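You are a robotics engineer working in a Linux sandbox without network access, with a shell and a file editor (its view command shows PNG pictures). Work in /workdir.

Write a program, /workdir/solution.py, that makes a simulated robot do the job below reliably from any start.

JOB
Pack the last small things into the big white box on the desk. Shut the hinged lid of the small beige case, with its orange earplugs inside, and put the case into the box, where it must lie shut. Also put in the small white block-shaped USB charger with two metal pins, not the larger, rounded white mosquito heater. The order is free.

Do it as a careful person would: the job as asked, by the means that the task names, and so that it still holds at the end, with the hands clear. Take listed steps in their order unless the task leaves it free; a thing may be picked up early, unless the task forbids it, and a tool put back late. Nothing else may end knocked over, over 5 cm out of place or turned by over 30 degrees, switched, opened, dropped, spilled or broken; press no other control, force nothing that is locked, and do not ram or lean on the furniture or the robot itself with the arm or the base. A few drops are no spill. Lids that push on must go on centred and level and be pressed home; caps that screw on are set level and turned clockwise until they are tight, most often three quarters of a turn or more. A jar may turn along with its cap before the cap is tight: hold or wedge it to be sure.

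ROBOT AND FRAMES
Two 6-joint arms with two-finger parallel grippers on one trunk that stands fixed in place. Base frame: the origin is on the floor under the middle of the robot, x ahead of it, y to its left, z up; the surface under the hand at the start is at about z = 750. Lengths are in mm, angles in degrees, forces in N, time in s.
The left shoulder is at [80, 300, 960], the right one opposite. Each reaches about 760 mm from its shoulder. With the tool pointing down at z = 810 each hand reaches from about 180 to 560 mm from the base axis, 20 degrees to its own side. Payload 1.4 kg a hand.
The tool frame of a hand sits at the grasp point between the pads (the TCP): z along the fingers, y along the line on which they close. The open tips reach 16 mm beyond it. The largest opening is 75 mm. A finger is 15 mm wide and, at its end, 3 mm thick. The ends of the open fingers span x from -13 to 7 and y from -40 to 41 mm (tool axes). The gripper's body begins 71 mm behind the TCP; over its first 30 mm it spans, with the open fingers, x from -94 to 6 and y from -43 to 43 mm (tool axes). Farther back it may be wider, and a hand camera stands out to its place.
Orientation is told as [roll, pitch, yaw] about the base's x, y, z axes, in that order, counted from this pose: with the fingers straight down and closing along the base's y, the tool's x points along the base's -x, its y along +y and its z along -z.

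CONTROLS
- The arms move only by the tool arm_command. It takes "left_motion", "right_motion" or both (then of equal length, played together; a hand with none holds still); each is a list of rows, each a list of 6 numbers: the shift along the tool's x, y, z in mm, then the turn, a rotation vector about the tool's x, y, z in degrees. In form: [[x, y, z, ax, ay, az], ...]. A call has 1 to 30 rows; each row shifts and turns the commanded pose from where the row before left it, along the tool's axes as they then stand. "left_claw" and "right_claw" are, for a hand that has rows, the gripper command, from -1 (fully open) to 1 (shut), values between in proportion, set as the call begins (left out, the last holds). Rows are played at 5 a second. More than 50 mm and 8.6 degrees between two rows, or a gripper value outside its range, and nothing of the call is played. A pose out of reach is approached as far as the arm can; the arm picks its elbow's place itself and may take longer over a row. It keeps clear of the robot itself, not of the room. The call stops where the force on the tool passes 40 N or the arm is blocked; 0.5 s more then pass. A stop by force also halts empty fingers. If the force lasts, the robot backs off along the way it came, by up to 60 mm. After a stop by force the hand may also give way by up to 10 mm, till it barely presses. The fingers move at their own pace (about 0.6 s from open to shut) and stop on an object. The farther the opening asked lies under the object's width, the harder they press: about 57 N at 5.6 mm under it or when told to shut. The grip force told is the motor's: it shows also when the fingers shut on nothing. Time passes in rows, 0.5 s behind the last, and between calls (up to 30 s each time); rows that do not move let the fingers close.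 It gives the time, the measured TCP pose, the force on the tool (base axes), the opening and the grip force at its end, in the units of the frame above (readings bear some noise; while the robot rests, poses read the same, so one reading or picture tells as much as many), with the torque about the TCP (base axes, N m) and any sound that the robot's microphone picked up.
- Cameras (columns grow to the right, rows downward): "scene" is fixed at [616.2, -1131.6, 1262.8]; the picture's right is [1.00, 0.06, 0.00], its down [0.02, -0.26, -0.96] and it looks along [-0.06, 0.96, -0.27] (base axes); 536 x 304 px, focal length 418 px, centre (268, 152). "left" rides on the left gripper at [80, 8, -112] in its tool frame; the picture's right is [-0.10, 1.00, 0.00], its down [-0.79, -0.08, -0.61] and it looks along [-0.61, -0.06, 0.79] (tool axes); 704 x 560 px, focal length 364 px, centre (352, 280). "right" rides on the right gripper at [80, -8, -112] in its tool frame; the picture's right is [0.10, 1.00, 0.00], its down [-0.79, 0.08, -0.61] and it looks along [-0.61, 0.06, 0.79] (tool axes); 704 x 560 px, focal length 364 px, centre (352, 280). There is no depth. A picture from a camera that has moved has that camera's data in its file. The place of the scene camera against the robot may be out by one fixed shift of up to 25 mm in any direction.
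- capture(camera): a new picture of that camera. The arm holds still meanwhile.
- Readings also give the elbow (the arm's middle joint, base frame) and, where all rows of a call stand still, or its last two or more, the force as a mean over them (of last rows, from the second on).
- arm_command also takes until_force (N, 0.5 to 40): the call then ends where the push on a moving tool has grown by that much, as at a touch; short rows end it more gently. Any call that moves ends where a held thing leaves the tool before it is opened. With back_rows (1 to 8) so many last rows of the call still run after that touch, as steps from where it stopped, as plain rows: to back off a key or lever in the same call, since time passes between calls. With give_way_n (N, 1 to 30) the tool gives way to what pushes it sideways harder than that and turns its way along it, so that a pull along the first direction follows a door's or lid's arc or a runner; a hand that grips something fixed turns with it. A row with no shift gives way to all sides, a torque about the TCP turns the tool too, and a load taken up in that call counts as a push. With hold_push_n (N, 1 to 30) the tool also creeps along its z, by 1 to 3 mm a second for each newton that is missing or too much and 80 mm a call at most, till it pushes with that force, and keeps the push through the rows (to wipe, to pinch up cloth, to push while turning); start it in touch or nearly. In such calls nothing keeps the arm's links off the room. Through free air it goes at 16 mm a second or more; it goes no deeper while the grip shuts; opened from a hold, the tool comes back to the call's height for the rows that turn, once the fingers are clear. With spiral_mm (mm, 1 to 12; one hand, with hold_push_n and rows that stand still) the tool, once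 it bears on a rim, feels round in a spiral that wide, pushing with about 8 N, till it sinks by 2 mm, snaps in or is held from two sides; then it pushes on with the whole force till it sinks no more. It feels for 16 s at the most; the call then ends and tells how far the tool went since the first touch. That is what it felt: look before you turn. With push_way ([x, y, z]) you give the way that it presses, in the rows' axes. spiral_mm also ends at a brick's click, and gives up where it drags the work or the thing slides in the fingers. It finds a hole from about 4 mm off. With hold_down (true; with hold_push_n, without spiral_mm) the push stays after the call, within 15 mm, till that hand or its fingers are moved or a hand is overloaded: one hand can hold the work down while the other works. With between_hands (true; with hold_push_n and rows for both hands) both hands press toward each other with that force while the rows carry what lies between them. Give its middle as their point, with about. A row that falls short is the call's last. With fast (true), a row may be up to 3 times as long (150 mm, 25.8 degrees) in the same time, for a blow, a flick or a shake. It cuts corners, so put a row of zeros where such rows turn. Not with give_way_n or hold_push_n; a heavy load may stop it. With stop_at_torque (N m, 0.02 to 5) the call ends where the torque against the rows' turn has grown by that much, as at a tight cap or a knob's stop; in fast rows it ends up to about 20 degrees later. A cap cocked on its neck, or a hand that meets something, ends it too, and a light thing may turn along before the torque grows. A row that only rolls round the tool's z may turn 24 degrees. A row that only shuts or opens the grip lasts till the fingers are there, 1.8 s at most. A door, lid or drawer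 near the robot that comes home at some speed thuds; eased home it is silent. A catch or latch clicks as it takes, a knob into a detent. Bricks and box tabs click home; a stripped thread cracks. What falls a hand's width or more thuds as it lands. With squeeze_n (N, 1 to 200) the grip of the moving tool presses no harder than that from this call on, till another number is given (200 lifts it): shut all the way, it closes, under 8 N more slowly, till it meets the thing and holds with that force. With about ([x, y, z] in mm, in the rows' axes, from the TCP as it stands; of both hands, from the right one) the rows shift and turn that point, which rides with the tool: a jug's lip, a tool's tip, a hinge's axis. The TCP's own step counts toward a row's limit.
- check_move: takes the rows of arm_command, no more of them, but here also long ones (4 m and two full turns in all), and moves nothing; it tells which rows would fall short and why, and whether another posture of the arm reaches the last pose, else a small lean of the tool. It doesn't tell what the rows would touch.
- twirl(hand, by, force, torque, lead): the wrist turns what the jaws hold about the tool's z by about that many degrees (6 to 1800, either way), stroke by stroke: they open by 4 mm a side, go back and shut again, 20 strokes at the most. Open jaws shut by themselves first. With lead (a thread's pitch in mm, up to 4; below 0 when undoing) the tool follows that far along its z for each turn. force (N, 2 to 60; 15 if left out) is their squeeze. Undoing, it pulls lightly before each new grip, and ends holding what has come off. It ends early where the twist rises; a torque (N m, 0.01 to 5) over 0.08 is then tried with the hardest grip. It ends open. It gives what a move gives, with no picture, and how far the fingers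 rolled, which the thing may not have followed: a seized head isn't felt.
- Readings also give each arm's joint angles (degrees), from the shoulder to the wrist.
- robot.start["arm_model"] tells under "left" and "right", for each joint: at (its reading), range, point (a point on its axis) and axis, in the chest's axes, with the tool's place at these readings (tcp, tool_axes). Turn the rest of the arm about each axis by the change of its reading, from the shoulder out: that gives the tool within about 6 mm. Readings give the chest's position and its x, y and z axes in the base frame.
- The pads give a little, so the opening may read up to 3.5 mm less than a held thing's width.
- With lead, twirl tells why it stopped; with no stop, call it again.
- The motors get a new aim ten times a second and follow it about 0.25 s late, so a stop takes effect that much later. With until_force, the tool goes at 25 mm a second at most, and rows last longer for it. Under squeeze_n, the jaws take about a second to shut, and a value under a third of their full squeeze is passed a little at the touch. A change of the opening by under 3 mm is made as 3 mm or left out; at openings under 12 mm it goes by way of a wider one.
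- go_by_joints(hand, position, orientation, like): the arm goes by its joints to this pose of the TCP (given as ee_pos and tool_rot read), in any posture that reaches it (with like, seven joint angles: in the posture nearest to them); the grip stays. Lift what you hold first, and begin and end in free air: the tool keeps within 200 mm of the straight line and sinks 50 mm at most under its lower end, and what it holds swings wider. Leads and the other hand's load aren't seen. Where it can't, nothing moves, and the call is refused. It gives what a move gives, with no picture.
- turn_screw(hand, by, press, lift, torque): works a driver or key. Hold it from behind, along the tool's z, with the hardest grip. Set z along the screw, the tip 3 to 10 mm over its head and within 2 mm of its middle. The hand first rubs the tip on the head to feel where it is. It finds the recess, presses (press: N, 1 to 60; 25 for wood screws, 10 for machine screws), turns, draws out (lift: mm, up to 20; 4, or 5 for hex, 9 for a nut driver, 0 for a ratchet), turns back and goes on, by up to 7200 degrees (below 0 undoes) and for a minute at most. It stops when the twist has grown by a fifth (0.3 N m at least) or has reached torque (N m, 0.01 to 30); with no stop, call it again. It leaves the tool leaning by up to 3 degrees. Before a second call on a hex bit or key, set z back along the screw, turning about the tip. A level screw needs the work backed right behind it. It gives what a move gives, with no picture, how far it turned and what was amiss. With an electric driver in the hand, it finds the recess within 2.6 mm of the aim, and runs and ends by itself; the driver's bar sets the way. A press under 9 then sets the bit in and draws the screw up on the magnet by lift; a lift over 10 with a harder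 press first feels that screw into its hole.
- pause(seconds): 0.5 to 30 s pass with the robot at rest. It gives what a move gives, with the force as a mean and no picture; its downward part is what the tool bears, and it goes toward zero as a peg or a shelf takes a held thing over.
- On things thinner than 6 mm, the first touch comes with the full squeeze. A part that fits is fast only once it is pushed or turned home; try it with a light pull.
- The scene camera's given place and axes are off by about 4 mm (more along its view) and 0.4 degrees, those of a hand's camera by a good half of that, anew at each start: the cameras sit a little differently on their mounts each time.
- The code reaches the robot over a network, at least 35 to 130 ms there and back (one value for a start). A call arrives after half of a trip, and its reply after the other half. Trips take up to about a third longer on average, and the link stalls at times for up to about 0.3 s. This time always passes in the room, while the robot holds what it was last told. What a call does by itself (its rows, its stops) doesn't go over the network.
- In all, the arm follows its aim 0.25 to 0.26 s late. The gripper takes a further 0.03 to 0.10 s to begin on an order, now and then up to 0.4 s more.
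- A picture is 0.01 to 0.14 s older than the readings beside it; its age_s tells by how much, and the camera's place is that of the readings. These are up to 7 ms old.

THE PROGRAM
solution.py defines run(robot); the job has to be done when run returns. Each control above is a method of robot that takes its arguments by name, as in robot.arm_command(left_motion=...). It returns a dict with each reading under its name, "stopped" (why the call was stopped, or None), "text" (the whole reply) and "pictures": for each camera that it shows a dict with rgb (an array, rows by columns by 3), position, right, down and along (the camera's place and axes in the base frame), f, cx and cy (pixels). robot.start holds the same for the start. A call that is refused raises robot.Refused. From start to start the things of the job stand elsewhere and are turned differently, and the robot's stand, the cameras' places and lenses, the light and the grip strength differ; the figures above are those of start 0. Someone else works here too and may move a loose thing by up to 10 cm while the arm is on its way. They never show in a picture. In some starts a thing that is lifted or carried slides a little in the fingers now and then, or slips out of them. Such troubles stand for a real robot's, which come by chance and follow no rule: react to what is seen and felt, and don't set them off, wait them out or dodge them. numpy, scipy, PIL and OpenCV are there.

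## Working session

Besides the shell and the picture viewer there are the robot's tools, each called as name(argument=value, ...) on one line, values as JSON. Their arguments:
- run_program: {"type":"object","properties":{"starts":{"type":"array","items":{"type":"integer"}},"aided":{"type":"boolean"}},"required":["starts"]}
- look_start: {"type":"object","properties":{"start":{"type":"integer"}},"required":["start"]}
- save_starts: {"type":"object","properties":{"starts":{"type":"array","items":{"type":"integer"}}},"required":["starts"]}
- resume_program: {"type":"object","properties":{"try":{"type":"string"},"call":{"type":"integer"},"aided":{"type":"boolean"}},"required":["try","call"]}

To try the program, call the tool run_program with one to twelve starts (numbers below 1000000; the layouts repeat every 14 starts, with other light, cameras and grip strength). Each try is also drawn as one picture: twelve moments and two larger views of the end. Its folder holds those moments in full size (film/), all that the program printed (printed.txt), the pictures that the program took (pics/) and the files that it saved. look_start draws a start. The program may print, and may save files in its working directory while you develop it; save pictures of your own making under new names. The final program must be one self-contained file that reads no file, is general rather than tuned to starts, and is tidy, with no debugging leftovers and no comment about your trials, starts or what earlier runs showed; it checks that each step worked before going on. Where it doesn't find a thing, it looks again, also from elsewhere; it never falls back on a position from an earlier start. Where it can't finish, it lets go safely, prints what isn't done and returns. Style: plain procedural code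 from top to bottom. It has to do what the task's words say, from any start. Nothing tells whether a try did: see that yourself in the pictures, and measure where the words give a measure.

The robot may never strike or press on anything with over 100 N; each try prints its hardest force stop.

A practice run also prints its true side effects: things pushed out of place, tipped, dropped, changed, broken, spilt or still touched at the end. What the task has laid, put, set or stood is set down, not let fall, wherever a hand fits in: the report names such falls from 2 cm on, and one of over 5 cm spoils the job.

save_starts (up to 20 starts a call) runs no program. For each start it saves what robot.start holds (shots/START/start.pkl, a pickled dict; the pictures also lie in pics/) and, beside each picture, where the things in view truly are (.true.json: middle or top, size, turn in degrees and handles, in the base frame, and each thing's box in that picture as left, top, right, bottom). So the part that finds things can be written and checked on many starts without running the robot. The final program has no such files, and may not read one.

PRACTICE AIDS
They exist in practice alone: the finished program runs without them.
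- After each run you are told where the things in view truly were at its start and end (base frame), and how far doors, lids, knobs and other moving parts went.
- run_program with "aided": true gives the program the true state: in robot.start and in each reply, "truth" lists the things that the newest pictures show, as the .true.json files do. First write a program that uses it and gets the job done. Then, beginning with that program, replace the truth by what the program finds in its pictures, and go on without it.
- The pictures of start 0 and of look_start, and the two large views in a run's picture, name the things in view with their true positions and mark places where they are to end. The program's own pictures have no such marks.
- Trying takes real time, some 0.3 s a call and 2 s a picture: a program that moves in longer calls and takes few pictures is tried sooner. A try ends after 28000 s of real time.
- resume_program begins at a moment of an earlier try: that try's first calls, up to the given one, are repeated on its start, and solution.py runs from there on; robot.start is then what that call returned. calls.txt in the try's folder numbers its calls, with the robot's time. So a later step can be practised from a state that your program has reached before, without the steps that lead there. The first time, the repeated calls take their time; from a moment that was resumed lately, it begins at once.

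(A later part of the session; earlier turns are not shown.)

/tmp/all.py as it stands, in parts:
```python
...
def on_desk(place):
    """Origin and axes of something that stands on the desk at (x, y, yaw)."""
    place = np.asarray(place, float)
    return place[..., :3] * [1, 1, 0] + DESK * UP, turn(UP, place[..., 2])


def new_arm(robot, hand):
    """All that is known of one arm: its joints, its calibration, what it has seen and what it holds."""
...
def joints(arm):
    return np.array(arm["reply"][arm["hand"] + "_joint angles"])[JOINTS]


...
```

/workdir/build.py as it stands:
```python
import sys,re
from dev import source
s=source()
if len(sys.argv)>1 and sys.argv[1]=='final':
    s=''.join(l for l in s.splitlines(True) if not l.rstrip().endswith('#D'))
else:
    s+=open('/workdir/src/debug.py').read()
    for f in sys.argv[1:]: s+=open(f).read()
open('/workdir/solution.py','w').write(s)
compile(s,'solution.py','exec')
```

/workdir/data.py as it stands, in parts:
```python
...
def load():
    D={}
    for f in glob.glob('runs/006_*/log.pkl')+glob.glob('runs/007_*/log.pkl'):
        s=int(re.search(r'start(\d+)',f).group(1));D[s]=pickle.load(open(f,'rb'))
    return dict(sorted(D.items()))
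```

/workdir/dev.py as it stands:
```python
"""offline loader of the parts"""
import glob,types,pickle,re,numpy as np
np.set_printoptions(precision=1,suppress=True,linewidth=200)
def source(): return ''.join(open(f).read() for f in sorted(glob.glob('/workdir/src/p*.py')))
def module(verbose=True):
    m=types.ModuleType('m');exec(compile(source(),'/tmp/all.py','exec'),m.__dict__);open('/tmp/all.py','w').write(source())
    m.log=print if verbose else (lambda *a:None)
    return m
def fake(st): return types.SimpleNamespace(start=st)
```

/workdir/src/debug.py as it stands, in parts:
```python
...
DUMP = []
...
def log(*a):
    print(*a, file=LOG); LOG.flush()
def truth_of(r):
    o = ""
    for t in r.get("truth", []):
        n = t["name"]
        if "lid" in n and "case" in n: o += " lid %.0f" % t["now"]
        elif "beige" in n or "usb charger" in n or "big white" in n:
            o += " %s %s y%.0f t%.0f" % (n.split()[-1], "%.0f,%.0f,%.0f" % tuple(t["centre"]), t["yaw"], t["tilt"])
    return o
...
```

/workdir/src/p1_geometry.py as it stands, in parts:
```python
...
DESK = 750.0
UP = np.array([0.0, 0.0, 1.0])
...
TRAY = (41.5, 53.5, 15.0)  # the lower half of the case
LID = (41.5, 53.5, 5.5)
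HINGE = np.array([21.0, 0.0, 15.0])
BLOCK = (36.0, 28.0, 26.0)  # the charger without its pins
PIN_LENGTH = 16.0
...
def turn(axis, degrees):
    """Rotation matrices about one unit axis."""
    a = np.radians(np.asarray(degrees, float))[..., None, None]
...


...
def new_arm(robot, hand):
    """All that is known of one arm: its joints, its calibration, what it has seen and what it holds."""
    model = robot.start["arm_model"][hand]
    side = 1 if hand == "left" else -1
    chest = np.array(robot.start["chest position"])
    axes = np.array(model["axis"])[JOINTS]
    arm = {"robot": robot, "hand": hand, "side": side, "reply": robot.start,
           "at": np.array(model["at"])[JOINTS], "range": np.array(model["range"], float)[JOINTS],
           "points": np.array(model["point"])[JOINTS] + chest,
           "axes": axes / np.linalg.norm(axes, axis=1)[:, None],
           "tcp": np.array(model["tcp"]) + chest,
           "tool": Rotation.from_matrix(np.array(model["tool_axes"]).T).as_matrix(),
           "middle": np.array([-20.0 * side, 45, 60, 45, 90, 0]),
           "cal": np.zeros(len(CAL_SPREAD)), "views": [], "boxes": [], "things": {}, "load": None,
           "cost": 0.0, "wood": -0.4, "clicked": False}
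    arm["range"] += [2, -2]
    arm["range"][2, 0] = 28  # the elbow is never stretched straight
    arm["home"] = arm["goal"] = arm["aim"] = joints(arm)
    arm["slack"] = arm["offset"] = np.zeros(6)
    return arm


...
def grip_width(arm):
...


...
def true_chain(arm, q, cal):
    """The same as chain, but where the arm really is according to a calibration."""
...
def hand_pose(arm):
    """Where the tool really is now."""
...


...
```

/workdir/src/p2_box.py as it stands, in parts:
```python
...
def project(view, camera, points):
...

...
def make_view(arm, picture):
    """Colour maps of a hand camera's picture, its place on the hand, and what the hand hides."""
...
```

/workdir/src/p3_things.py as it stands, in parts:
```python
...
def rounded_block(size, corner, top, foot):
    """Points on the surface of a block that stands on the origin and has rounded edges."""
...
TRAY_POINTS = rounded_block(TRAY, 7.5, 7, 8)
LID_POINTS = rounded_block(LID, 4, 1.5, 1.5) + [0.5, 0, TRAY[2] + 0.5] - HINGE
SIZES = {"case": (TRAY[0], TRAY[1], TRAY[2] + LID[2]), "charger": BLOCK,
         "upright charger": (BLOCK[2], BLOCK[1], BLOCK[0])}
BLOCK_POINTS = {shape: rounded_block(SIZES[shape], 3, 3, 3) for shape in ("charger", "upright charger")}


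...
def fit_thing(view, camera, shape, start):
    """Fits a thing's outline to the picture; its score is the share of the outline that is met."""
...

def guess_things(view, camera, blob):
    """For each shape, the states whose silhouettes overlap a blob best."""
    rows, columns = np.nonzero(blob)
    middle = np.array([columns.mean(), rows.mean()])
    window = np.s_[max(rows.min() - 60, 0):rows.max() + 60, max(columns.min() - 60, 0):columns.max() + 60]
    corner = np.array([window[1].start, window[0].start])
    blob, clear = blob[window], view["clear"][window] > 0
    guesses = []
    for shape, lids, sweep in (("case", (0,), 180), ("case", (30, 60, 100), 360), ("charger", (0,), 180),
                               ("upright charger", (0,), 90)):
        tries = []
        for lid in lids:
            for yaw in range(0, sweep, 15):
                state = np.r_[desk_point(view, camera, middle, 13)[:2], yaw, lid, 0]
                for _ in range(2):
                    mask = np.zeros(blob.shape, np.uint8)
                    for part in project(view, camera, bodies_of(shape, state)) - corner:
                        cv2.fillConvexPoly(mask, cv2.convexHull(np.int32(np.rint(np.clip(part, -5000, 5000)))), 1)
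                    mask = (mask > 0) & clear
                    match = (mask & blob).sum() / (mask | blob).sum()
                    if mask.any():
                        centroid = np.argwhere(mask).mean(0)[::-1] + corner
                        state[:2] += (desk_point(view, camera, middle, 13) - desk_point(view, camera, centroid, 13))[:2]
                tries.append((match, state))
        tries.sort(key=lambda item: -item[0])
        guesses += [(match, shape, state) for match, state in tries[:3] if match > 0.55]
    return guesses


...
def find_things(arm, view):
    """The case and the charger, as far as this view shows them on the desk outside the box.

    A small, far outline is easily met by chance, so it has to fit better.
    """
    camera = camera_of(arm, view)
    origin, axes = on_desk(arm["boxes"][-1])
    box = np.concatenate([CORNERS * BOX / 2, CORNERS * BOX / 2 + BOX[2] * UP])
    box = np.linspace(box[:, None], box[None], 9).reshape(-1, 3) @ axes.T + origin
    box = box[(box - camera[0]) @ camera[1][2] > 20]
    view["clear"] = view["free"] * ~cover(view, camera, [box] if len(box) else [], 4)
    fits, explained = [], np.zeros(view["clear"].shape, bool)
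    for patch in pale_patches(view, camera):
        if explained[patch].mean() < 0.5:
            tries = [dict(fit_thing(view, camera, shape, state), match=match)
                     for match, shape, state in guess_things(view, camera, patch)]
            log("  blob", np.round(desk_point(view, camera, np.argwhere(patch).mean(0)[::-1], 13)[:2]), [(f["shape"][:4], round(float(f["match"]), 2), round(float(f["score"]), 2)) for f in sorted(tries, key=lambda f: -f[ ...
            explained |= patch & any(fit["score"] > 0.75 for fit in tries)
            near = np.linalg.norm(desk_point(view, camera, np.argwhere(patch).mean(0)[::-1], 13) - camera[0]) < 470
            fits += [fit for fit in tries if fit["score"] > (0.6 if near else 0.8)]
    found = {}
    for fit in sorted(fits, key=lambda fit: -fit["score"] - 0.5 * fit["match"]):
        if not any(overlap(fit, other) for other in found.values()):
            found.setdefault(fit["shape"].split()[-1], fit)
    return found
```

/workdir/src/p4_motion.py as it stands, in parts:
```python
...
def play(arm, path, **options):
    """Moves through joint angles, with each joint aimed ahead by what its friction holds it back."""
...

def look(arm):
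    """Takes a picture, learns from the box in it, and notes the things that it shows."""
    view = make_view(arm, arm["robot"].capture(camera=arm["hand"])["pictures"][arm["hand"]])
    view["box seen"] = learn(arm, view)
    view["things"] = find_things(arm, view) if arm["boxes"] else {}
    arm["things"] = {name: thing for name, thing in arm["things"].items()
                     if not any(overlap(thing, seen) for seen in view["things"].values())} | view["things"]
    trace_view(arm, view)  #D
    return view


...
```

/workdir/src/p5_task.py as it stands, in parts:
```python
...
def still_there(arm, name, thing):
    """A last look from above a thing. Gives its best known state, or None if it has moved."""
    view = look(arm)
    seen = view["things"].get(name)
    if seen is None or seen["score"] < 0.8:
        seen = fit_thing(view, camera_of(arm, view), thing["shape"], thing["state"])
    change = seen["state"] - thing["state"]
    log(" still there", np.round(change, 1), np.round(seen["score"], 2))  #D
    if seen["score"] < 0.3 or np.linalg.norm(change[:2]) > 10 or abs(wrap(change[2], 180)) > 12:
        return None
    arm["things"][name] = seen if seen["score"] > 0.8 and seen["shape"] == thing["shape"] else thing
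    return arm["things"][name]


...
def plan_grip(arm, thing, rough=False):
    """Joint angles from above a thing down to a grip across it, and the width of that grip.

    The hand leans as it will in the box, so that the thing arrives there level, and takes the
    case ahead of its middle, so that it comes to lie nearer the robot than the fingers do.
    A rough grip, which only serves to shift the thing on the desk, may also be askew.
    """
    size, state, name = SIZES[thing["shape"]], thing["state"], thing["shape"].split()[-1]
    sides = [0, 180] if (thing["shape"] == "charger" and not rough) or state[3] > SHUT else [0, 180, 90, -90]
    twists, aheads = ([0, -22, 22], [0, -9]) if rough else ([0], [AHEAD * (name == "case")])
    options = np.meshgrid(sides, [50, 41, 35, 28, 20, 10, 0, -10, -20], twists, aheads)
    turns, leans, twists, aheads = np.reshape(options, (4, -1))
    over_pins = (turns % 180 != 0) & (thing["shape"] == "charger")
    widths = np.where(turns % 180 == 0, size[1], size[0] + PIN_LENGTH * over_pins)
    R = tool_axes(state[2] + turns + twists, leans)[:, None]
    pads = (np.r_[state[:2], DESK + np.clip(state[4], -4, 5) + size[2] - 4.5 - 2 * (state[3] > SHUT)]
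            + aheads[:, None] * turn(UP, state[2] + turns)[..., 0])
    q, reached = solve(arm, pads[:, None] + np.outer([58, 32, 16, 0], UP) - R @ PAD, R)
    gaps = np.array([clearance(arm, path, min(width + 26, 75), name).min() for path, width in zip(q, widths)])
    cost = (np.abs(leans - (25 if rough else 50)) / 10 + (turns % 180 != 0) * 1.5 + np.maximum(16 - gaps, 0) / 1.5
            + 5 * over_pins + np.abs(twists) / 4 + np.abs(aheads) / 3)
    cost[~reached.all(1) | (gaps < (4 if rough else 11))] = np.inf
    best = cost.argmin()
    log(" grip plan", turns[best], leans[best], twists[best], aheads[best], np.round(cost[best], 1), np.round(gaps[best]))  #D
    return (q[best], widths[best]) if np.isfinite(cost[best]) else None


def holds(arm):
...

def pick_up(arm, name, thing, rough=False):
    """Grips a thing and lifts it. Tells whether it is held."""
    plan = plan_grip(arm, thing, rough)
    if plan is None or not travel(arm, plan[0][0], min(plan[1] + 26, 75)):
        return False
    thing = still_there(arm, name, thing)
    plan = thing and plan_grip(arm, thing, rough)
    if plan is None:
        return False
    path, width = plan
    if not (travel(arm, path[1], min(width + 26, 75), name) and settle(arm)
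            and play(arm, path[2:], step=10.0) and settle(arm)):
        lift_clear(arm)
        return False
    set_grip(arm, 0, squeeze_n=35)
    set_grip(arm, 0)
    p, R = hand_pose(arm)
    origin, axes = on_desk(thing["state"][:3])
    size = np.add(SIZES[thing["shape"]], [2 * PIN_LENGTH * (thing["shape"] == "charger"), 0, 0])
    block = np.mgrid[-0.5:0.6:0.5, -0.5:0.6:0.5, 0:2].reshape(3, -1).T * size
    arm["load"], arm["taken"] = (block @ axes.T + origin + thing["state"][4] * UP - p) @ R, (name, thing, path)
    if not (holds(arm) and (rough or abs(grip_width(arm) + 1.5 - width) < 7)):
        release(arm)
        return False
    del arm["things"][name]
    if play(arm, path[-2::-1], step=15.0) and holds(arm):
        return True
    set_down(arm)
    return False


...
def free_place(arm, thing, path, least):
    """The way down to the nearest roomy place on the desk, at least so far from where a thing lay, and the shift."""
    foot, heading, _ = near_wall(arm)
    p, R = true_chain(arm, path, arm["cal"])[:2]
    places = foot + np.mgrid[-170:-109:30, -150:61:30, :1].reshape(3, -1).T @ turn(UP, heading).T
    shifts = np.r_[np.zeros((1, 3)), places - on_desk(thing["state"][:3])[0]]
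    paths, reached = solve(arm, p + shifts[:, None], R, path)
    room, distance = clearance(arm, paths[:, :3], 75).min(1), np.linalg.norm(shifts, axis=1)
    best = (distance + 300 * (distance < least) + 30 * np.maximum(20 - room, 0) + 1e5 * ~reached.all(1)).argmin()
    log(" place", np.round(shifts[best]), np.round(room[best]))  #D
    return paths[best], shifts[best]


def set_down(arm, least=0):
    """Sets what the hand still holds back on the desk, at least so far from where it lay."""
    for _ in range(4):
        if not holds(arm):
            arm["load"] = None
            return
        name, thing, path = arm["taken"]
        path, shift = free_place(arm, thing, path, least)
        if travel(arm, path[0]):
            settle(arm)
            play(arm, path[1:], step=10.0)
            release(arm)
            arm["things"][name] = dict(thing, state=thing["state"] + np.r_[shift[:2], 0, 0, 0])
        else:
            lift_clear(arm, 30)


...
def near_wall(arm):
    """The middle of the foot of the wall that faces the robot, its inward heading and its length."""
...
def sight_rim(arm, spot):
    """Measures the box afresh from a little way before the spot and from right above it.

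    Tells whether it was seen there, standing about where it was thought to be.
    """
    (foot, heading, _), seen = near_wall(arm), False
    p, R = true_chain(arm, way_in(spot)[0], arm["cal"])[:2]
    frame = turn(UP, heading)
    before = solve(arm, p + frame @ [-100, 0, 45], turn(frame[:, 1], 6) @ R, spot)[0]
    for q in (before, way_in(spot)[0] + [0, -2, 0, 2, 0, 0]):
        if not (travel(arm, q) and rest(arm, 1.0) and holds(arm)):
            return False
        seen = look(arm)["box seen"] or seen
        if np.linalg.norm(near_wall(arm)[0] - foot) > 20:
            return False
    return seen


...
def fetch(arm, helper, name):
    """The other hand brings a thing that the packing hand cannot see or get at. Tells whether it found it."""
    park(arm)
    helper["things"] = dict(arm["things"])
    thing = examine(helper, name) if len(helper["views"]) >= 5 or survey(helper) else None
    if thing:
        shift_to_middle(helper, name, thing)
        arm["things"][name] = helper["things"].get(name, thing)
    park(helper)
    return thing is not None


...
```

View /workdir/m.png

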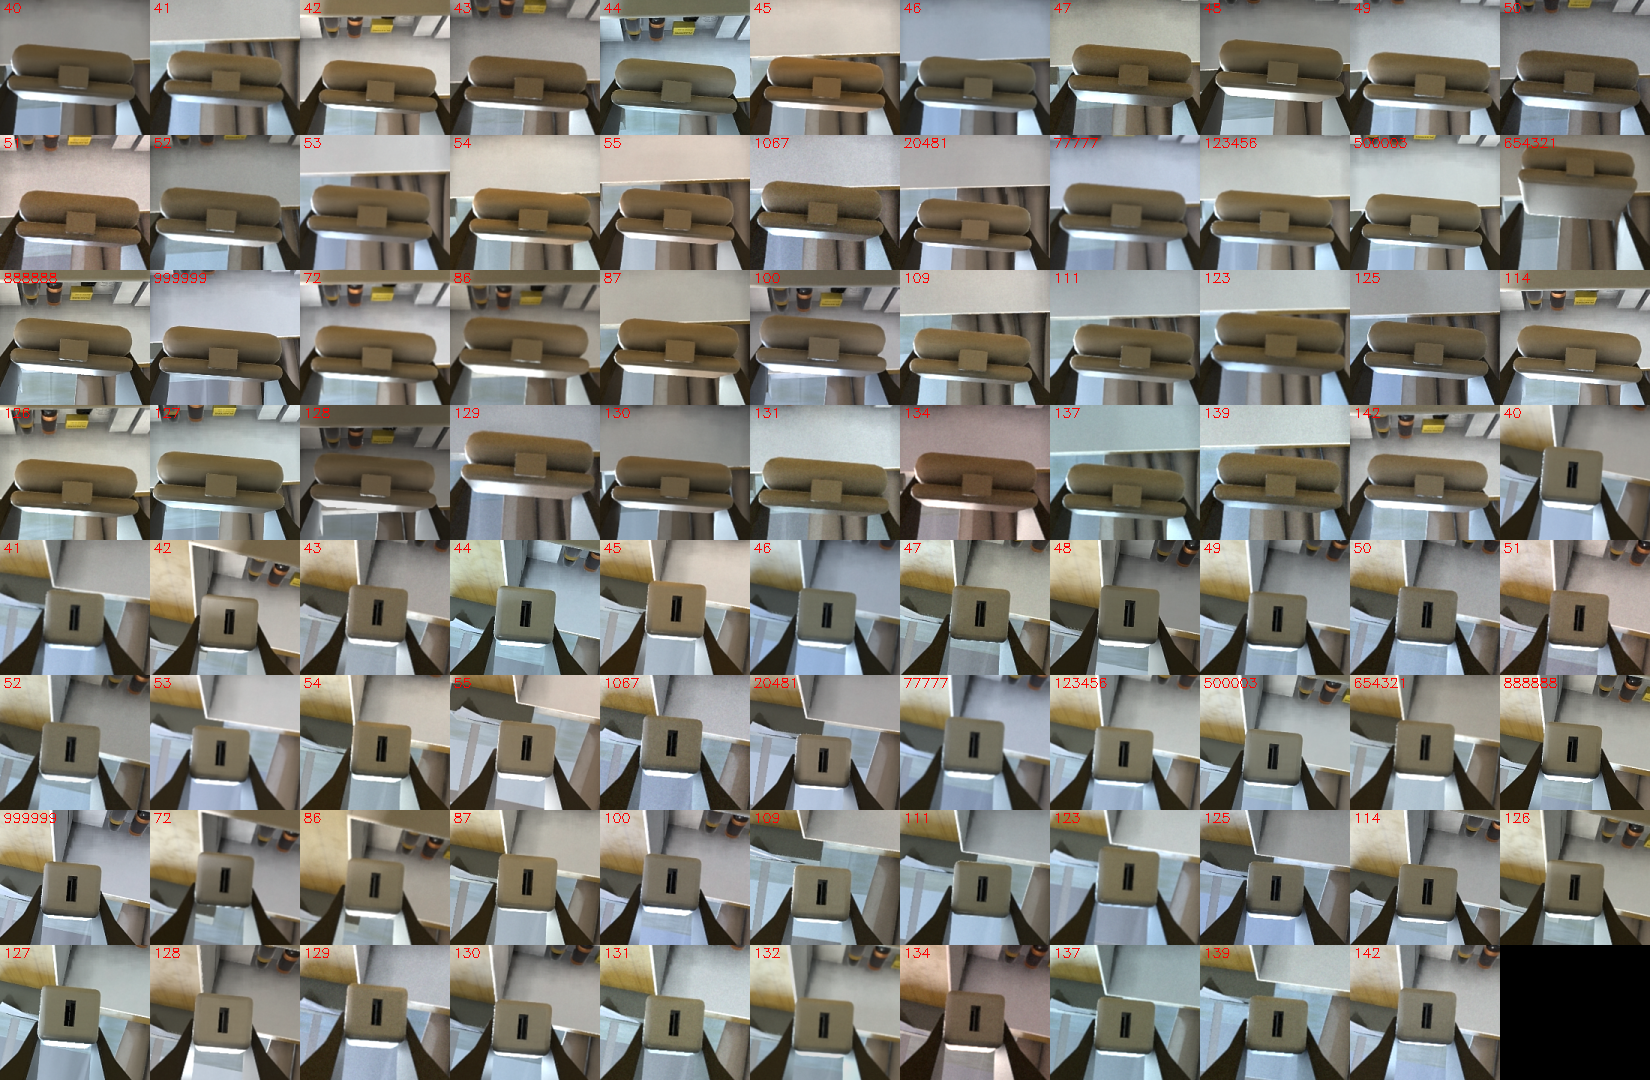

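```bash
cd /workdir && rm -rf old/src_v6 && cp -r src old/src_v6 && sed -n 1,24p src/p2_box.py && python3 - <<'E'
def edit(p,*pairs):
    p='/workdir/src/'+p;s=open(p).read()
    for a,b in pairs:
        assert s.count(a)==1,(a,s.count(a));s=s.replace(a,b)
    open(p,'w').write(s)
edit('p1_geometry.py',('''"wood": -0.4, "clicked": False}''','''"wood": -0.4, "clicked": False, "slides": 0, "fell": False}'''))
edit('p3_things.py',
('''SIZES = {"case": (TRAY[0], TRAY[1], TRAY[2] + LID[2]), "charger": BLOCK,
         "upright charger": (BLOCK[2], BLOCK[1], BLOCK[0])}
BLOCK_POINTS = {shape: rounded_block(SIZES[shape], 3, 3, 3) for shape in ("charger", "upright charger")}
''','''SIZES = {"case": (TRAY[0], TRAY[1], TRAY[2] + LID[2]), "charger": BLOCK, "upright charger": BLOCK[::-1]}
BLOCK_POINTS = {shape: rounded_block(SIZES[shape], 3, 3, 3) for shape in ("charger", "upright charger")}
ON_EDGE = {"upright case": [2, 1, 0], "tall case": [2, 0, 1]}  # the order of the case's axes as it stands
CASE_POINTS = np.r_[TRAY_POINTS, LID_POINTS + HINGE] - SIZES["case"][2] / 2 * UP
SIZES |= {shape: np.take(SIZES["case"], order) for shape, order in ON_EDGE.items()}
BLOCK_POINTS |= {shape: CASE_POINTS[:, order] + SIZES[shape][2] / 2 * UP for shape, order in ON_EDGE.items()}
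# Shapes to look for: (shape, lid angles, range of turns that look different).
POSES = [("case", (0,), 180), ("case", (30, 60, 100), 360), ("charger", (0,), 180), ("upright charger", (0,), 90)]
POSES_AFTER_FALL = POSES + [(shape, (0,), 360) for shape in ON_EDGE]
'''),
('''def guess_things(view, camera, blob):''','''def guess_things(view, camera, blob, poses):'''),
('''    for shape, lids, sweep in (("case", (0,), 180), ("case", (30, 60, 100), 360), ("charger", (0,), 180),
                               ("upright charger", (0,), 90)):
''','''    for shape, lids, sweep in poses:
'''),
('''            tries = [dict(fit_thing(view, camera, shape, state), match=match)
                     for match, shape, state in guess_things(view, camera, patch)]
''','''            guesses = guess_things(view, camera, patch, POSES_AFTER_FALL if arm["fell"] else POSES)
            tries = [dict(fit_thing(view, camera, shape, state), match=match) for match, shape, state in guesses]
'''),
('''[(f["shape"][:4], round''','''[(f["shape"][:2] + f["shape"][-3:], round'''),
)
edit('p4_motion.py',
('''def look(arm):
    """Takes a picture, learns from the box in it, and notes the things that it shows."""
    view = make_view(arm, arm["robot"].capture(camera=arm["hand"])["pictures"][arm["hand"]])
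''','''def snap(arm):
    trace_snap(arm)  #D
    return make_view(arm, arm["robot"].capture(camera=arm["hand"])["pictures"][arm["hand"]])


def look(arm):
    """Takes a picture, learns from the box in it, and notes the things that it shows."""
    view = snap(arm)
'''))
edit('p5_task.py',
('''    A rough grip, which only serves to shift the thing on the desk, may also be askew.
    """''','''    A rough grip, which only serves to shift the thing on the desk or lay it flat, may also be askew.
    """'''),
('''    over_pins = (turns % 180 != 0) & (thing["shape"] == "charger")
    widths = np.where(turns % 180 == 0, size[1], size[0] + PIN_LENGTH * over_pins)
''','''    crosswise, on_edge = turns % 180 != 0, thing["shape"] in ON_EDGE
    over_pins = crosswise & (thing["shape"] == "charger")
    widths = np.where(crosswise, size[0] + PIN_LENGTH * over_pins, size[1])
'''),
('''    cost = (np.abs(leans - (25 if rough else 50)) / 10 + (turns % 180 != 0) * 1.5 + np.maximum(16 - gaps, 0) / 1.5
            + 5 * over_pins + np.abs(twists) / 4 + np.abs(aheads) / 3)
''','''    cost = (np.abs(leans - (25 if rough and not on_edge else 50)) / 10 + crosswise * (8 if on_edge else 1.5)
            + np.maximum(16 - gaps, 0) / 1.5 + 5 * over_pins + np.abs(twists) / 4 + np.abs(aheads) / 3)
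'''),
('''def pick_up(arm, name, thing, rough=False):''','''def has_slid(arm, view):
    """Whether the load has moved far in the picture since it was gripped. That is heeded three times at most."""
    pixels = project(view, view["mount"], arm["load"])
    left, right = np.int32(np.interp([0.2, 0.8], [0, 1], np.sort(pixels[:, 0])[[0, -1]]))
    top, bottom = max(int(pixels[:, 1].min()) - 6, 80), int(pixels[:, 1].max()) + 6
    then, now = (np.sqrt(np.abs(cv2.Sobel(cv2.GaussianBlur(seen["light"], (0, 0), 1.5), -1, 0, 1)))
                 for seen in (arm["as gripped"], view))
    fits = cv2.matchTemplate(now[top - 80:bottom + 15, left - 10:right + 10], then[top:bottom, left:right],
                             cv2.TM_CCOEFF_NORMED).max(1)
    log(" slide", 80 - fits.argmax(), "%.2f %.2f" % (fits[:65].max(), fits[65:].max()), left, right, top, bottom)  #D
    slid = fits[:65].max() > fits[65:].max() + 0.1 and arm["slides"] < 3
    arm["slides"] += slid
    return slid


def pick_up(arm, name, thing, rough=False):'''),
('''    del arm["things"][name]
    if play(arm, path[-2::-1], step=15.0) and holds(arm):
''','''    del arm["things"][name]
    arm["as gripped"] = snap(arm)
    if play(arm, path[-2::-1], step=15.0) and holds(arm) and not has_slid(arm, snap(arm)):
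'''),
('''    """The way down to the nearest roomy place on the desk, at least so far from where a thing lay, and the shift."""
    foot, heading, _ = near_wall(arm)
    p, R = true_chain(arm, path, arm["cal"])[:2]
''','''    """The way down to the nearest roomy place on the desk, at least so far from where a thing lay, and the shift.

    For a case that stood on its edge the hand's lean changes, so that it comes to lie flat.
    """
    foot, heading, _ = near_wall(arm)
    p, R = true_chain(arm, path, arm["cal"])[:2]
    if thing["shape"] in ON_EDGE and grip_width(arm) > 30:
        lean = -np.degrees(np.arcsin(R[-1, 2, 0]))
        R = R @ turn((0, 1, 0), lean - (-15 if lean > 17 else 50))
        p = p + (DESK - p[-1, 2] - (arm["load"] @ R[-1, 2]).min()) * UP
'''),
('''    """Sets what the hand still holds back on the desk, at least so far from where it lay."""
    for _ in range(4):
        if not holds(arm):
            arm["load"] = None
            return
        name, thing, path = arm["taken"]
''','''    """Sets what the hand holds back on the desk, at least so far from where it lay.

    What has slipped out is noted as lying under the hand, so that it is sought there first.
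    """
    for _ in range(5):
        if arm["load"] is None:
            return
        name, thing, path = arm["taken"]
        if not holds(arm):
            arm["things"][name] = dict(thing, state=np.r_[hand_pose(arm)[0][:2], thing["state"][2:]])
            arm["load"], arm["fell"] = None, True
            return
'''),
('''        seen = look(arm)["box seen"] or seen
        if np.linalg.norm(near_wall(arm)[0] - foot) > 20:
''','''        view = look(arm)
        seen = seen or view["box seen"]
        if q is before and has_slid(arm, view):
            set_down(arm)
        if not holds(arm) or np.linalg.norm(near_wall(arm)[0] - foot) > 20:
'''),
('''    Tells whether it was seen there, standing about where it was thought to be.
''','''    Tells whether it was seen there, standing about where it was thought to be. A load that
    has slid in the fingers is not taken over the box, but set down to be gripped anew.
'''),
('''    helper["things"] = dict(arm["things"])
''','''    helper["things"], helper["fell"] = dict(arm["things"]), arm["fell"]
'''),
('''        if plan is None:
            if plan_grip(arm, thing, rough=True):''','''        if plan is None or thing["shape"] in ON_EDGE:
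            if plan_grip(arm, thing, rough=True):'''),
)
open('/workdir/src/debug.py','a').write('''def trace_snap(arm):
    SNAPS.append((len(DUMP), arm["hand"], arm["load"], arm["reply"][arm["hand"] + "_grip_width"]))
    pickle.dump(SNAPS, open("snaps.pkl", "wb"))
SNAPS = []
''')
E
python3 build.py; grep -n "guess_things" *.py | grep -v solution
```

```text
# ---------------------------------------------------------------- pictures

def project(view, camera, points):
    eye, axes = camera
    local = (points - eye) @ axes.T
    return local[..., :2] / np.maximum(local[..., 2:], 5) * view["f"] + view["centre"]


def sample(image, pixels):
    """An image's values between its pixels; zero outside it."""
    grid = np.clip(pixels, -9, 2000).astype(np.float32).reshape(len(pixels), -1, 2)
    values = cv2.remap(image, grid, None, cv2.INTER_LINEAR, borderMode=cv2.BORDER_CONSTANT)
    return values.reshape(pixels.shape[:-1] + image.shape[2:])


def cover(view, camera, bodies, grow):
    """Mask of the pixels that these convex bodies take up."""
    mask = np.zeros(view["blue"].shape, np.uint8)
    for points in bodies:
        pixels = np.clip(project(view, camera, np.array(points, float)), -5000, 5000)
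        cv2.fillConvexPoly(mask, cv2.convexHull(np.int32(np.rint(pixels))), 1)
    return cv2.dilate(mask, np.ones((2 * grow + 1, 2 * grow + 1), np.uint8)) > 0
```

```bash
cd /workdir && cat > x13.py <<'E'

def main(robot):
    import types
    st, D = pickle.load(open("/workdir/runs/038_start132/dump.pkl", "rb"))
    arm = new_arm(types.SimpleNamespace(start=st), "right"); arm["robot"] = robot
    x = [x for x in D[:49] if x[0] == "look"][-1]
    arm["cal"], arm["boxes"] = x[2], x[3]
    thing = [x[4]["case"] for x in D[:49] if x[0] == "look" and "case" in x[4]][-1]
    arm["reply"] = robot.start; arm["aim"] = D[47][2]; arm["goal"] = joints(arm); arm["slack"] = np.array([1., 1, 1, -1, 1, 1])
    path, width = plan_grip(arm, thing)
    p, R = hand_pose(arm)
    origin, axes = on_desk(thing["state"][:3])
    block = np.mgrid[-0.5:0.6:0.5, -0.5:0.6:0.5, 0:2].reshape(3, -1).T * SIZES["case"]
    arm["load"], arm["taken"] = (block @ axes.T + origin + thing["state"][4] * UP - p) @ R, ("case", thing, path)
    arm["as gripped"] = snap(arm)
    play(arm, path[-2::-1], step=15.0)
    print(holds(arm), truth_of(arm["reply"]), has_slid(arm, snap(arm)))
    set_down(arm)
    print(truth_of(arm["reply"]))
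E
python3 build.py x13.py
```

```text
(no output)
```

resume_program(try="runs/038_start132", call=48, aided=true)

```text
start 132: the program ran to its end; ended at 108 s after 7 calls; force stops 0; side effects: none; picture: runs/045_start132/film.png
truly, at the start (base frame, mm): earplug case lid middle [508.0, 50.0, 785.0], turned to 100.0 degrees (shut 0.0, open 115.0); beige earplug case middle [480.0, 50.0, 757.0], turned -90.0 degrees; big white box middle [736.0, -13.0, 812.0], turned -91.0 degrees; white usb charger middle [500.0, -130.0, 763.0], turned -89.0 degrees; orange earplug middle [474.0, 50.0, 759.0], turned 0.0 degrees; orange earplug middle [486.0, 50.0, 759.0], turned -179.0 degrees; thick white supply flex middle [614.0, 612.0, 738.0]
truly, at the end (base frame, mm): earplug case lid middle [495.0, 54.0, 768.0], turned to -0.0 degrees (shut 0.0, open 115.0); beige earplug case middle [496.0, 54.0, 757.0], turned -94.0 degrees; big white box middle [736.0, -13.0, 812.0], turned -91.0 degrees; white usb charger middle [500.0, -130.0, 763.0], turned -89.0 degrees; thick white supply flex middle [614.0, 612.0, 738.0]; charging jack of pack one middle [848.0, 221.0, 756.0], turned -78.0 degrees; flat usb plug of the long grey cable middle [884.0, -72.0, 754.0], turned 83.0 degrees; blue battery pack one middle [923.0, -13.0, 761.0], turned -97.0 degrees
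truly, parts that move: earplug case lid turns from 0 (shut) to 115 (open) degrees: 100 at the start, -0 to 100 on the way, -0 at the end
True  lid 0 case 484,51,798 y-92 t34 box 736,-13,812 y-91 t0 charger 500,-130,763 y-89 t90 False
 lid -0 case 496,54,757 y-94 t0 box 736,-13,812 y-91 t0 charger 500,-130,763 y-89 t90
```

```bash
cd /workdir && cut -c1-170 $(ls -d runs/* | tail -1)/log.txt
```

```text
 grip plan 180.0 50.0 0.0 10.0 3.3 20.0
   >1 t100 [475.3  49.1 826.2] F [ 0. -1. -3.] w 52.9 35.7  lid 0 case 484,51,798 y-92 t34 box 736,-13,812 y-91 t0 charger 500,-130,763 y-89 t90  
 slide 13 0.32 0.50 304 408 193 288
 place [0. 0. 0.] 26.0
 travel hop [0. 0.] 37.0 67.0 [475.  47. 827.]
   >2 t102 [475.2  45.9 824.8] F [ 3.  4. -2.] w 52.9 35.7  lid 0 case 483,50,797 y-92 t34 box 736,-13,812 y-91 t0 charger 500,-130,763 y-89 t90  
  settle [ 0.5 -1.3 -2.2] 2.2 [ 0.1 -0.3  0.1 -0.1  0.1  0.4] [ 1. -1.  1. -1.  1. -1.] [0. 0. 0. 0. 0. 0.]
   >3 t104 [485.   52.6 792.7] F [-2. -2.  7.] w 52.9 35.5  lid -0 case 496,56,769 y-93 t38 box 736,-13,812 y-91 t0 charger 500,-130,763 y-89 t90  
   >4 t106 [474.9  46.  768. ] F [-1.  0.  1.] w 72.9 0.0  lid -0 case 496,55,757 y-96 t0 box 736,-13,812 y-91 t0 charger 500,-130,763 y-89 t90  
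   >5 t108 [475.2  46.7 824.8] F [ 1. -0. -3.] w 72.9 0.1  lid -0 case 496,54,757 y-94 t0 box 736,-13,812 y-91 t0 charger 500,-130,763 y-89 t90  
```

```bash
cd /workdir && python3 build.py
```

```text
(no output)
```

run_program(starts=[143,144,145,146,147,148,149,150])

```text
start 143: the program ran to its end; ended at 231 s after 128 calls; force stops 0; side effects: none; picture: runs/046_start143/film.png
truly, at the start (base frame, mm): earplug case lid middle [508.0, 50.0, 785.0], turned to 100.0 degrees (shut 0.0, open 115.0); beige earplug case middle [480.0, 50.0, 757.0], turned -90.0 degrees; big white box middle [736.0, -13.0, 812.0], turned -91.0 degrees; white usb charger middle [500.0, -130.0, 763.0], turned -89.0 degrees; orange earplug middle [474.0, 50.0, 759.0], turned 0.0 degrees; orange earplug middle [486.0, 50.0, 759.0], turned -179.0 degrees; white carton of cotton pads middle [668.0, 122.0, 762.0], turned -91.0 degrees; flat white carton of floss middle [733.0, 121.0, 758.0], turned -91.0 degrees; thick white supply flex middle [614.0, 612.0, 738.0]; slim white toothbrush carton middle [739.0, 53.0, 762.0], turned -91.0 degrees
truly, at the end (base frame, mm): earplug case lid middle [702.0, -60.0, 782.0], turned to -0.0 degrees (shut 0.0, open 115.0); beige earplug case middle [704.0, -58.0, 772.0], turned -91.0 degrees; big white box middle [736.0, -13.0, 812.0], turned -91.0 degrees; white carton of cotton pads middle [668.0, 122.0, 762.0], turned -91.0 degrees; orange earplug middle [703.0, -74.0, 770.0], turned 85.0 degrees; flat white carton of floss middle [733.0, 121.0, 758.0], turned -91.0 degrees; orange earplug middle [693.0, -55.0, 772.0], turned -131.0 degrees; thick white supply flex middle [614.0, 612.0, 738.0];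 slim white toothbrush carton middle [739.0, 53.0, 762.0], turned -91.0 degrees
truly, parts that move: earplug case lid turns from 0 (shut) to 115 (open) degrees: 100 at the start, -0 to 100 on the way, -0 at the end; red switch of the socket block turns from -12 (shut) to 12 (open) degrees: -12 at the start, -12 to -12 on the way, -12 at the end
The charger and the shut case are in the box.

start 144: the program ran to its end; ended at 242 s after 126 calls; force stops 0; side effects: none; picture: runs/046_start144/film.png
truly, at the start (base frame, mm): earplug case lid middle [508.0, 50.0, 785.0], turned to 100.0 degrees (shut 0.0, open 115.0); beige earplug case middle [480.0, 50.0, 757.0], turned -90.0 degrees; big white box middle [736.0, -13.0, 812.0], turned -91.0 degrees; white usb charger middle [500.0, -130.0, 763.0], turned -89.0 degrees; orange earplug middle [474.0, 50.0, 759.0], turned 0.0 degrees; orange earplug middle [486.0, 50.0, 759.0], turned -179.0 degrees; thick white supply flex middle [614.0, 612.0, 738.0]
truly, at the end (base frame, mm): earplug case lid middle [698.0, -61.0, 780.0], turned to -0.0 degrees (shut 0.0, open 115.0); beige earplug case middle [699.0, -58.0, 770.0], turned -90.0 degrees; big white box middle [736.0, -13.0, 812.0], turned -91.0 degrees; orange earplug middle [689.0, -66.0, 768.0], turned -106.0 degrees; orange earplug middle [702.0, -67.0, 769.0], turned 162.0 degrees; thick white supply flex middle [614.0, 612.0, 738.0]
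truly, parts that move: earplug case lid turns from 0 (shut) to 115 (open) degrees: 100 at the start, -0 to 100 on the way, -0 at the end; red switch of the socket block turns from -12 (shut) to 12 (open) degrees: -12 at the start, -12 to -12 on the way, -12 at the end
The charger and the shut case are in the box.

start 145: the program ran to its end; ended at 242 s after 128 calls; force stops 0; side effects: none; picture: runs/046_start145/film.png
truly, at the start (base frame, mm): earplug case lid middle [508.0, 50.0, 785.0], turned to 100.0 degrees (shut 0.0, open 115.0); beige earplug case middle [480.0, 50.0, 757.0], turned -90.0 degrees; big white box middle [736.0, -13.0, 812.0], turned -91.0 degrees; white usb charger middle [500.0, -130.0, 763.0], turned -89.0 degrees; orange earplug middle [474.0, 50.0, 759.0], turned 0.0 degrees; orange earplug middle [486.0, 50.0, 759.0], turned -179.0 degrees; white carton of cotton pads middle [668.0, 122.0, 762.0], turned -91.0 degrees; flat white carton of floss middle [733.0, 121.0, 758.0], turned -91.0 degrees; thick white supply flex middle [614.0, 612.0, 738.0]; slim white toothbrush carton middle [739.0, 53.0, 762.0], turned -91.0 degrees; cap of the shampoo tube middle [722.0, 21.0, 767.0], turned -92.0 degrees
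truly, at the end (base frame, mm): earplug case lid middle [698.0, -55.0, 782.0], turned to -0.0 degrees (shut 0.0, open 115.0); beige earplug case middle [700.0, -53.0, 772.0], turned -88.0 degrees; big white box middle [736.0, -13.0, 812.0], turned -91.0 degrees; white carton of cotton pads middle [668.0, 122.0, 762.0], turned -91.0 degrees; orange earplug middle [694.0, -62.0, 772.0], turned 5.0 degrees; orange earplug middle [689.0, -49.0, 773.0], turned -137.0 degrees; flat white carton of floss middle [733.0, 121.0, 758.0], turned -91.0 degrees; thick white supply flex middle [614.0, 612.0, 738.0]; slim white toothbrush carton middle [739.0, 53.0, 762.0], turned -91.0 degrees; cap of the shampoo tube middle [722.0, 21.0, 767.0], turned -92.0 degrees
truly, parts that move: earplug case lid turns from 0 (shut) to 115 (open) degrees: 100 at the start, -0 to 100 on the way, -0 at the end; red switch of the socket block turns from -12 (shut) to 12 (open) degrees: -12 at the start, -12 to -12 on the way, -12 at the end
The charger and the shut case are in the box.

start 146: the program ran to its end; ended at 239 s after 126 calls; force stops 0; side effects: none; picture: runs/046_start146/film.png
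truly, at the start (base frame, mm): earplug case lid middle [508.0, 50.0, 785.0], turned to 100.0 degrees (shut 0.0, open 115.0); beige earplug case middle [480.0, 50.0, 757.0], turned -90.0 degrees; big white box middle [736.0, -13.0, 812.0], turned -91.0 degrees; white usb charger middle [500.0, -130.0, 763.0], turned -89.0 degrees; orange earplug middle [474.0, 50.0, 759.0], turned 0.0 degrees; orange earplug middle [486.0, 50.0, 759.0], turned -179.0 degrees; white carton of cotton pads middle [668.0, 122.0, 762.0], turned -91.0 degrees; flat white carton of floss middle [733.0, 121.0, 758.0], turned -91.0 degrees; thick white supply flex middle [614.0, 612.0, 738.0]; slim white toothbrush carton middle [739.0, 53.0, 762.0], turned -91.0 degrees; cap of the shampoo tube middle [722.0, 21.0, 767.0], turned -92.0 degrees
truly, at the end (base frame, mm): earplug case lid middle [695.0, -56.0, 782.0], turned to -0.0 degrees (shut 0.0, open 115.0); beige earplug case middle [697.0, -55.0, 772.0], turned -89.0 degrees; big white box middle [736.0, -13.0, 812.0], turned -91.0 degrees; white carton of cotton pads middle [668.0, 122.0, 762.0], turned -91.0 degrees; orange earplug middle [691.0, -64.0, 771.0], turned -11.0 degrees; flat white carton of floss middle [733.0, 121.0, 758.0], turned -91.0 degrees; orange earplug middle [686.0, -50.0, 773.0], turned -36.0 degrees; thick white supply flex middle [614.0, 612.0, 738.0]; slim white toothbrush carton middle [739.0, 53.0, 762.0], turned -91.0 degrees; cap of the shampoo tube middle [722.0, 21.0, 767.0], turned -92.0 degrees
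truly, parts that move: earplug case lid turns from 0 (shut) to 115 (open) degrees: 100 at the start, -0 to 100 on the way, -0 at the end; red switch of the socket block turns from -12 (shut) to 12 (open) degrees: -12 at the start, -12 to -12 on the way, -12 at the end
The charger and the shut case are in the box.

start 147: the program ran to its end; ended at 237 s after 125 calls; force stops 0; side effects: none; picture: runs/046_start147/film.png
truly, at the start (base frame, mm): earplug case lid middle [508.0, 50.0, 785.0], turned to 100.0 degrees (shut 0.0, open 115.0); beige earplug case middle [480.0, 50.0, 757.0], turned -90.0 degrees; big white box middle [736.0, -13.0, 812.0], turned -91.0 degrees; white usb charger middle [500.0, -130.0, 763.0], turned -89.0 degrees; orange earplug middle [474.0, 50.0, 759.0], turned 0.0 degrees; orange earplug middle [486.0, 50.0, 759.0], turned -179.0 degrees; white carton of cotton pads middle [668.0, 122.0, 762.0], turned -91.0 degrees; flat white carton of floss middle [733.0, 121.0, 758.0], turned -91.0 degrees; thick white supply flex middle [614.0, 612.0, 738.0]; slim white toothbrush carton middle [739.0, 53.0, 762.0], turned -91.0 degrees
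truly, at the end (base frame, mm): earplug case lid middle [690.0, -54.0, 782.0], turned to -0.0 degrees (shut 0.0, open 115.0); beige earplug case middle [691.0, -54.0, 772.0], turned -91.0 degrees; big white box middle [736.0, -13.0, 812.0], turned -91.0 degrees; white carton of cotton pads middle [668.0, 122.0, 762.0], turned -91.0 degrees; orange earplug middle [681.0, -62.0, 773.0], turned 9.0 degrees; orange earplug middle [694.0, -63.0, 773.0], turned 179.0 degrees; flat white carton of floss middle [733.0, 121.0, 758.0], turned -91.0 degrees; thick white supply flex middle [614.0, 612.0, 738.0]; slim white toothbrush carton middle [739.0, 53.0, 762.0], turned -91.0 degrees
truly, parts that move: earplug case lid turns from 0 (shut) to 115 (open) degrees: 100 at the start, -0 to 100 on the way, -0 at the end; red switch of the socket block turns from -12 (shut) to 12 (open) degrees: -12 at the start, -12 to -12 on the way, -12 at the end
The charger and the shut case are in the box.

start 148: the program ran to its end; ended at 244 s after 127 calls; force stops 0; side effects: none; picture: runs/046_start148/film.png
truly, at the start (base frame, mm): earplug case lid middle [508.0, 50.0, 785.0], turned to 100.0 degrees (shut 0.0, open 115.0); beige earplug case middle [480.0, 50.0, 757.0], turned -90.0 degrees; big white box middle [736.0, -13.0, 812.0], turned -91.0 degrees; white usb charger middle [500.0, -130.0, 763.0], turned -89.0 degrees; orange earplug middle [474.0, 50.0, 759.0], turned 0.0 degrees; orange earplug middle [486.0, 50.0, 759.0], turned -179.0 degrees; white carton of cotton pads middle [668.0, 122.0, 762.0], turned -91.0 degrees; thick white supply flex middle [614.0, 612.0, 738.0]
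truly, at the end (base frame, mm): earplug case lid middle [692.0, -58.0, 782.0], turned to -0.0 degrees (shut 0.0, open 115.0); beige earplug case middle [694.0, -55.0, 772.0], turned -97.0 degrees; big white box middle [736.0, -13.0, 812.0], turned -91.0 degrees; white carton of cotton pads middle [668.0, 122.0, 762.0], turned -91.0 degrees; orange earplug middle [691.0, -66.0, 771.0], turned -39.0 degrees; orange earplug middle [683.0, -57.0, 772.0], turned -32.0 degrees; thick white supply flex middle [614.0, 612.0, 738.0]
truly, parts that move: earplug case lid turns from 0 (shut) to 115 (open) degrees: 100 at the start, -0 to 100 on the way, -0 at the end; red switch of the socket block turns from -12 (shut) to 12 (open) degrees: -12 at the start, -12 to -12 on the way, -12 at the end
The charger and the shut case are in the box.

start 149: the program ran to its end; ended at 240 s after 126 calls; force stops 0; side effects: none; picture: runs/046_start149/film.png
truly, at the start (base frame, mm): earplug case lid middle [508.0, 50.0, 785.0], turned to 100.0 degrees (shut 0.0, open 115.0); beige earplug case middle [480.0, 50.0, 757.0], turned -90.0 degrees; big white box middle [736.0, -13.0, 812.0], turned -91.0 degrees; white usb charger middle [500.0, -130.0, 763.0], turned -89.0 degrees; orange earplug middle [474.0, 50.0, 759.0], turned 0.0 degrees; orange earplug middle [486.0, 50.0, 759.0], turned -179.0 degrees; white carton of cotton pads middle [668.0, 122.0, 762.0], turned -91.0 degrees; flat white carton of floss middle [733.0, 121.0, 758.0], turned -91.0 degrees; thick white supply flex middle [614.0, 612.0, 738.0]; slim white toothbrush carton middle [739.0, 53.0, 762.0], turned -91.0 degrees
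truly, at the end (base frame, mm): earplug case lid middle [699.0, -59.0, 782.0], turned to -0.0 degrees (shut 0.0, open 115.0); beige earplug case middle [701.0, -56.0, 772.0], turned -85.0 degrees; big white box middle [736.0, -13.0, 812.0], turned -91.0 degrees; white carton of cotton pads middle [668.0, 122.0, 762.0], turned -91.0 degrees; orange earplug middle [690.0, -66.0, 770.0], turned 8.0 degrees; orange earplug middle [700.0, -65.0, 771.0], turned 163.0 degrees; flat white carton of floss middle [733.0, 121.0, 758.0], turned -91.0 degrees; thick white supply flex middle [614.0, 612.0, 738.0]; slim white toothbrush carton middle [739.0, 53.0, 762.0], turned -91.0 degrees
truly, parts that move: earplug case lid turns from 0 (shut) to 115 (open) degrees: 100 at the start, -0 to 100 on the way, -0 at the end; red switch of the socket block turns from -12 (shut) to 12 (open) degrees: -12 at the start, -12 to -12 on the way, -12 at the end
The charger and the shut case are in the box.

start 150: the program ran to its end; ended at 227 s after 123 calls; force stops 0; side effects: none; picture: runs/046_start150/film.png
truly, at the start (base frame, mm): earplug case lid middle [508.0, 50.0, 785.0], turned to 100.0 degrees (shut 0.0, open 115.0); beige earplug case middle [480.0, 50.0, 757.0], turned -90.0 degrees; big white box middle [736.0, -13.0, 812.0], turned -91.0 degrees; white usb charger middle [500.0, -130.0, 763.0], turned -89.0 degrees; orange earplug middle [474.0, 50.0, 759.0], turned 0.0 degrees; orange earplug middle [486.0, 50.0, 759.0], turned -179.0 degrees; white carton of cotton pads middle [668.0, 122.0, 762.0], turned -91.0 degrees; flat white carton of floss middle [733.0, 121.0, 758.0], turned -91.0 degrees; pale pouch with a shower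 cap middle [686.0, -49.0, 759.0]; thick white supply flex middle [614.0, 612.0, 738.0]; slim white toothbrush carton middle [739.0, 53.0, 762.0], turned -91.0 degrees; cap of the shampoo tube middle [722.0, 21.0, 767.0], turned -92.0 degrees
truly, at the end (base frame, mm): earplug case lid middle [692.0, -57.0, 782.0], turned to -0.0 degrees (shut 0.0, open 115.0); beige earplug case middle [694.0, -55.0, 771.0], turned -87.0 degrees; big white box middle [736.0, -13.0, 812.0], turned -91.0 degrees; white carton of cotton pads middle [668.0, 122.0, 762.0], turned -91.0 degrees; orange earplug middle [683.0, -59.0, 771.0], turned -125.0 degrees; orange earplug middle [693.0, -64.0, 771.0], turned 54.0 degrees; flat white carton of floss middle [733.0, 121.0, 758.0], turned -91.0 degrees; pale pouch with a shower cap middle [685.0, -49.0, 760.0]; thick white supply flex middle [614.0, 612.0, 738.0]; slim white toothbrush carton middle [739.0, 53.0, 762.0], turned -91.0 degrees; cap of the shampoo tube middle [722.0, 21.0, 767.0], turned -92.0 degrees
truly, parts that move: earplug case lid turns from 0 (shut) to 115 (open) degrees: 100 at the start, -0 to 100 on the way, -0 at the end
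The charger and the shut case are in the box.
```

```bash
cd /workdir && python3 sm.py 046; grep " slide" runs/046_*/log.txt | awk -F: '{a[$1]=a[$1] " |" $2} END{for(k in a) print k, a[k]}' | sed 's/ slide//g' | sort
```

```text
start143 t230 lid2 grip3 entry2  | | news ['1644 0', '2080 0']
start144 t242 lid2 grip3 entry2  | | news ['1680 0', '2600 0']
start145 t241 lid2 grip3 entry2  | | news ['2012 0', '2328 0']
start146 t238 lid2 grip3 entry2  | | news ['1160 0', '1924 0']
start147 t237 lid2 grip3 entry2  | | news ['744 0', '2204 0']
start148 t244 lid2 grip3 entry2  | | news ['1012 0', '1676 0']
start149 t239 lid2 grip3 entry2  | | news ['1244 0', '2012 0']
start150 t226 lid2 grip3 entry2  | | news ['928 0', '1784 0']
runs/046_start143/log.txt  | 0 0.24 0.68 304 407 187 282 | 0 0.40 0.61 304 407 189 283 | 0 0.27 0.68 326 385 178 289 | 1 0.21 0.55 322 380 180 290
runs/046_start144/log.txt  | 0 0.08 0.62 304 408 191 286 | 71 0.44 0.42 306 410 192 287 | 0 0.21 0.68 324 383 172 286 | 1 0.24 0.50 322 381 174 287
runs/046_start145/log.txt  | 0 0.17 0.66 303 408 189 285 | 0 0.39 0.59 302 407 189 285 | 0 0.26 0.70 328 387 161 278 | 1 0.30 0.49 329 387 163 279
runs/046_start146/log.txt  | 0 0.43 0.61 301 406 184 281 | 0 0.49 0.56 304 408 191 286 | 0 0.39 0.73 329 387 173 284 | 1 0.26 0.65 331 389 173 285
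runs/046_start147/log.txt  | 0 0.48 0.65 307 412 192 288 | 0 0.52 0.55 307 412 192 288 | 1 0.29 0.74 325 383 181 290 | 1 0.26 0.62 322 379 180 289
runs/046_start148/log.txt  | 0 0.32 0.64 297 403 181 280 | 65 0.56 0.49 297 403 184 282 | 0 0.38 0.71 322 380 180 290 | 1 0.22 0.69 318 377 177 288
runs/046_start149/log.txt  | 0 0.47 0.66 300 406 187 284 | 0 0.50 0.56 302 407 188 285 | 0 0.18 0.81 341 400 171 285 | 1 0.33 0.58 334 394 170 285
runs/046_start150/log.txt  | 0 0.30 0.61 311 415 188 284 | 62 0.50 0.48 310 415 185 282 | 0 0.28 0.73 325 384 169 283 | 1 0.26 0.58 326 386 170 285
```

```bash
cd /workdir && cat > t46.py <<'E'
"""pairs (as gripped, later) of load pictures"""
from dev import *
import cv2,json
m=module(False)
def pairs(d):
    S=pickle.load(open(d+'/snaps.pkl','rb'));fs=sorted(glob.glob(d+'/pics/*_right.png'));fs=[f for f in fs if '/000_' not in f]
    S=[s for s in S if s[1]=='right'];ref=None;out=[]
    for s,f in zip(S,fs):
        if s[2] is None: ref=None;continue
        if ref is None or not np.allclose(ref[0][2],s[2]): ref=(s,f);k=0;continue
        k+=1;out.append((ref[1],f,s[2],s[3],k))
    return out
def view(f,load,w,st):
    j=json.load(open(f[:-4]+'.json'));rgb=cv2.imread(f)[...,::-1]
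    return {'light':np.log(cv2.GaussianBlur(rgb.mean(2,np.float32),(0,0),0.6)+8),'rgb':cv2.GaussianBlur(rgb.astype(np.float32),(0,0),0.8)+3,'raw':rgb,'j':j}
ST=pickle.load(open('runs/046_start143/dump.pkl','rb'))[0]
def mount(d):
    st=pickle.load(open(d+'/dump.pkl','rb'))[0]
    j=json.load(open(d+'/pics/000_right.json'));return j
if __name__=='__main__':
    P=[p for d in sorted(glob.glob('runs/046_*'))[1:6:2] for p in pairs(d) if p[4]<3]+pairs('runs/045_start132')
    ims=[]
    for a,b,load,w,k in P:
        for f in ([a,b] if k==1 else [b]):
            im=cv2.imread(f)[110:320,265:445];ims.append(np.uint8(np.clip(im*(220/np.percentile(im,97)),0,255)))
    ims+=[cv2.imread(f)[110:320,265:445] for f in ('runs/042_start132/pics/071_right.png','runs/041_start132/pics/065_right.png')]
    while len(ims)%6: ims.append(ims[0]*0)
    cv2.imwrite('m.png',np.concatenate([np.concatenate(ims[i:i+6],1) for i in range(0,len(ims),6)],0))
    print(json.load(open(P[0][0][:-4]+'.json')))
E
python3 t46.py
```

```text
{'position': [341.1, 60.0, 786.1], 'right': [0.0625, 0.9952, -0.0759], 'down': [0.0506, 0.0729, 0.9961], 'along': [0.9968, -0.066, -0.0459], 'f': 363.9, 'cx': 352.0, 'cy': 280.0, 'age_s': 0.092}
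```

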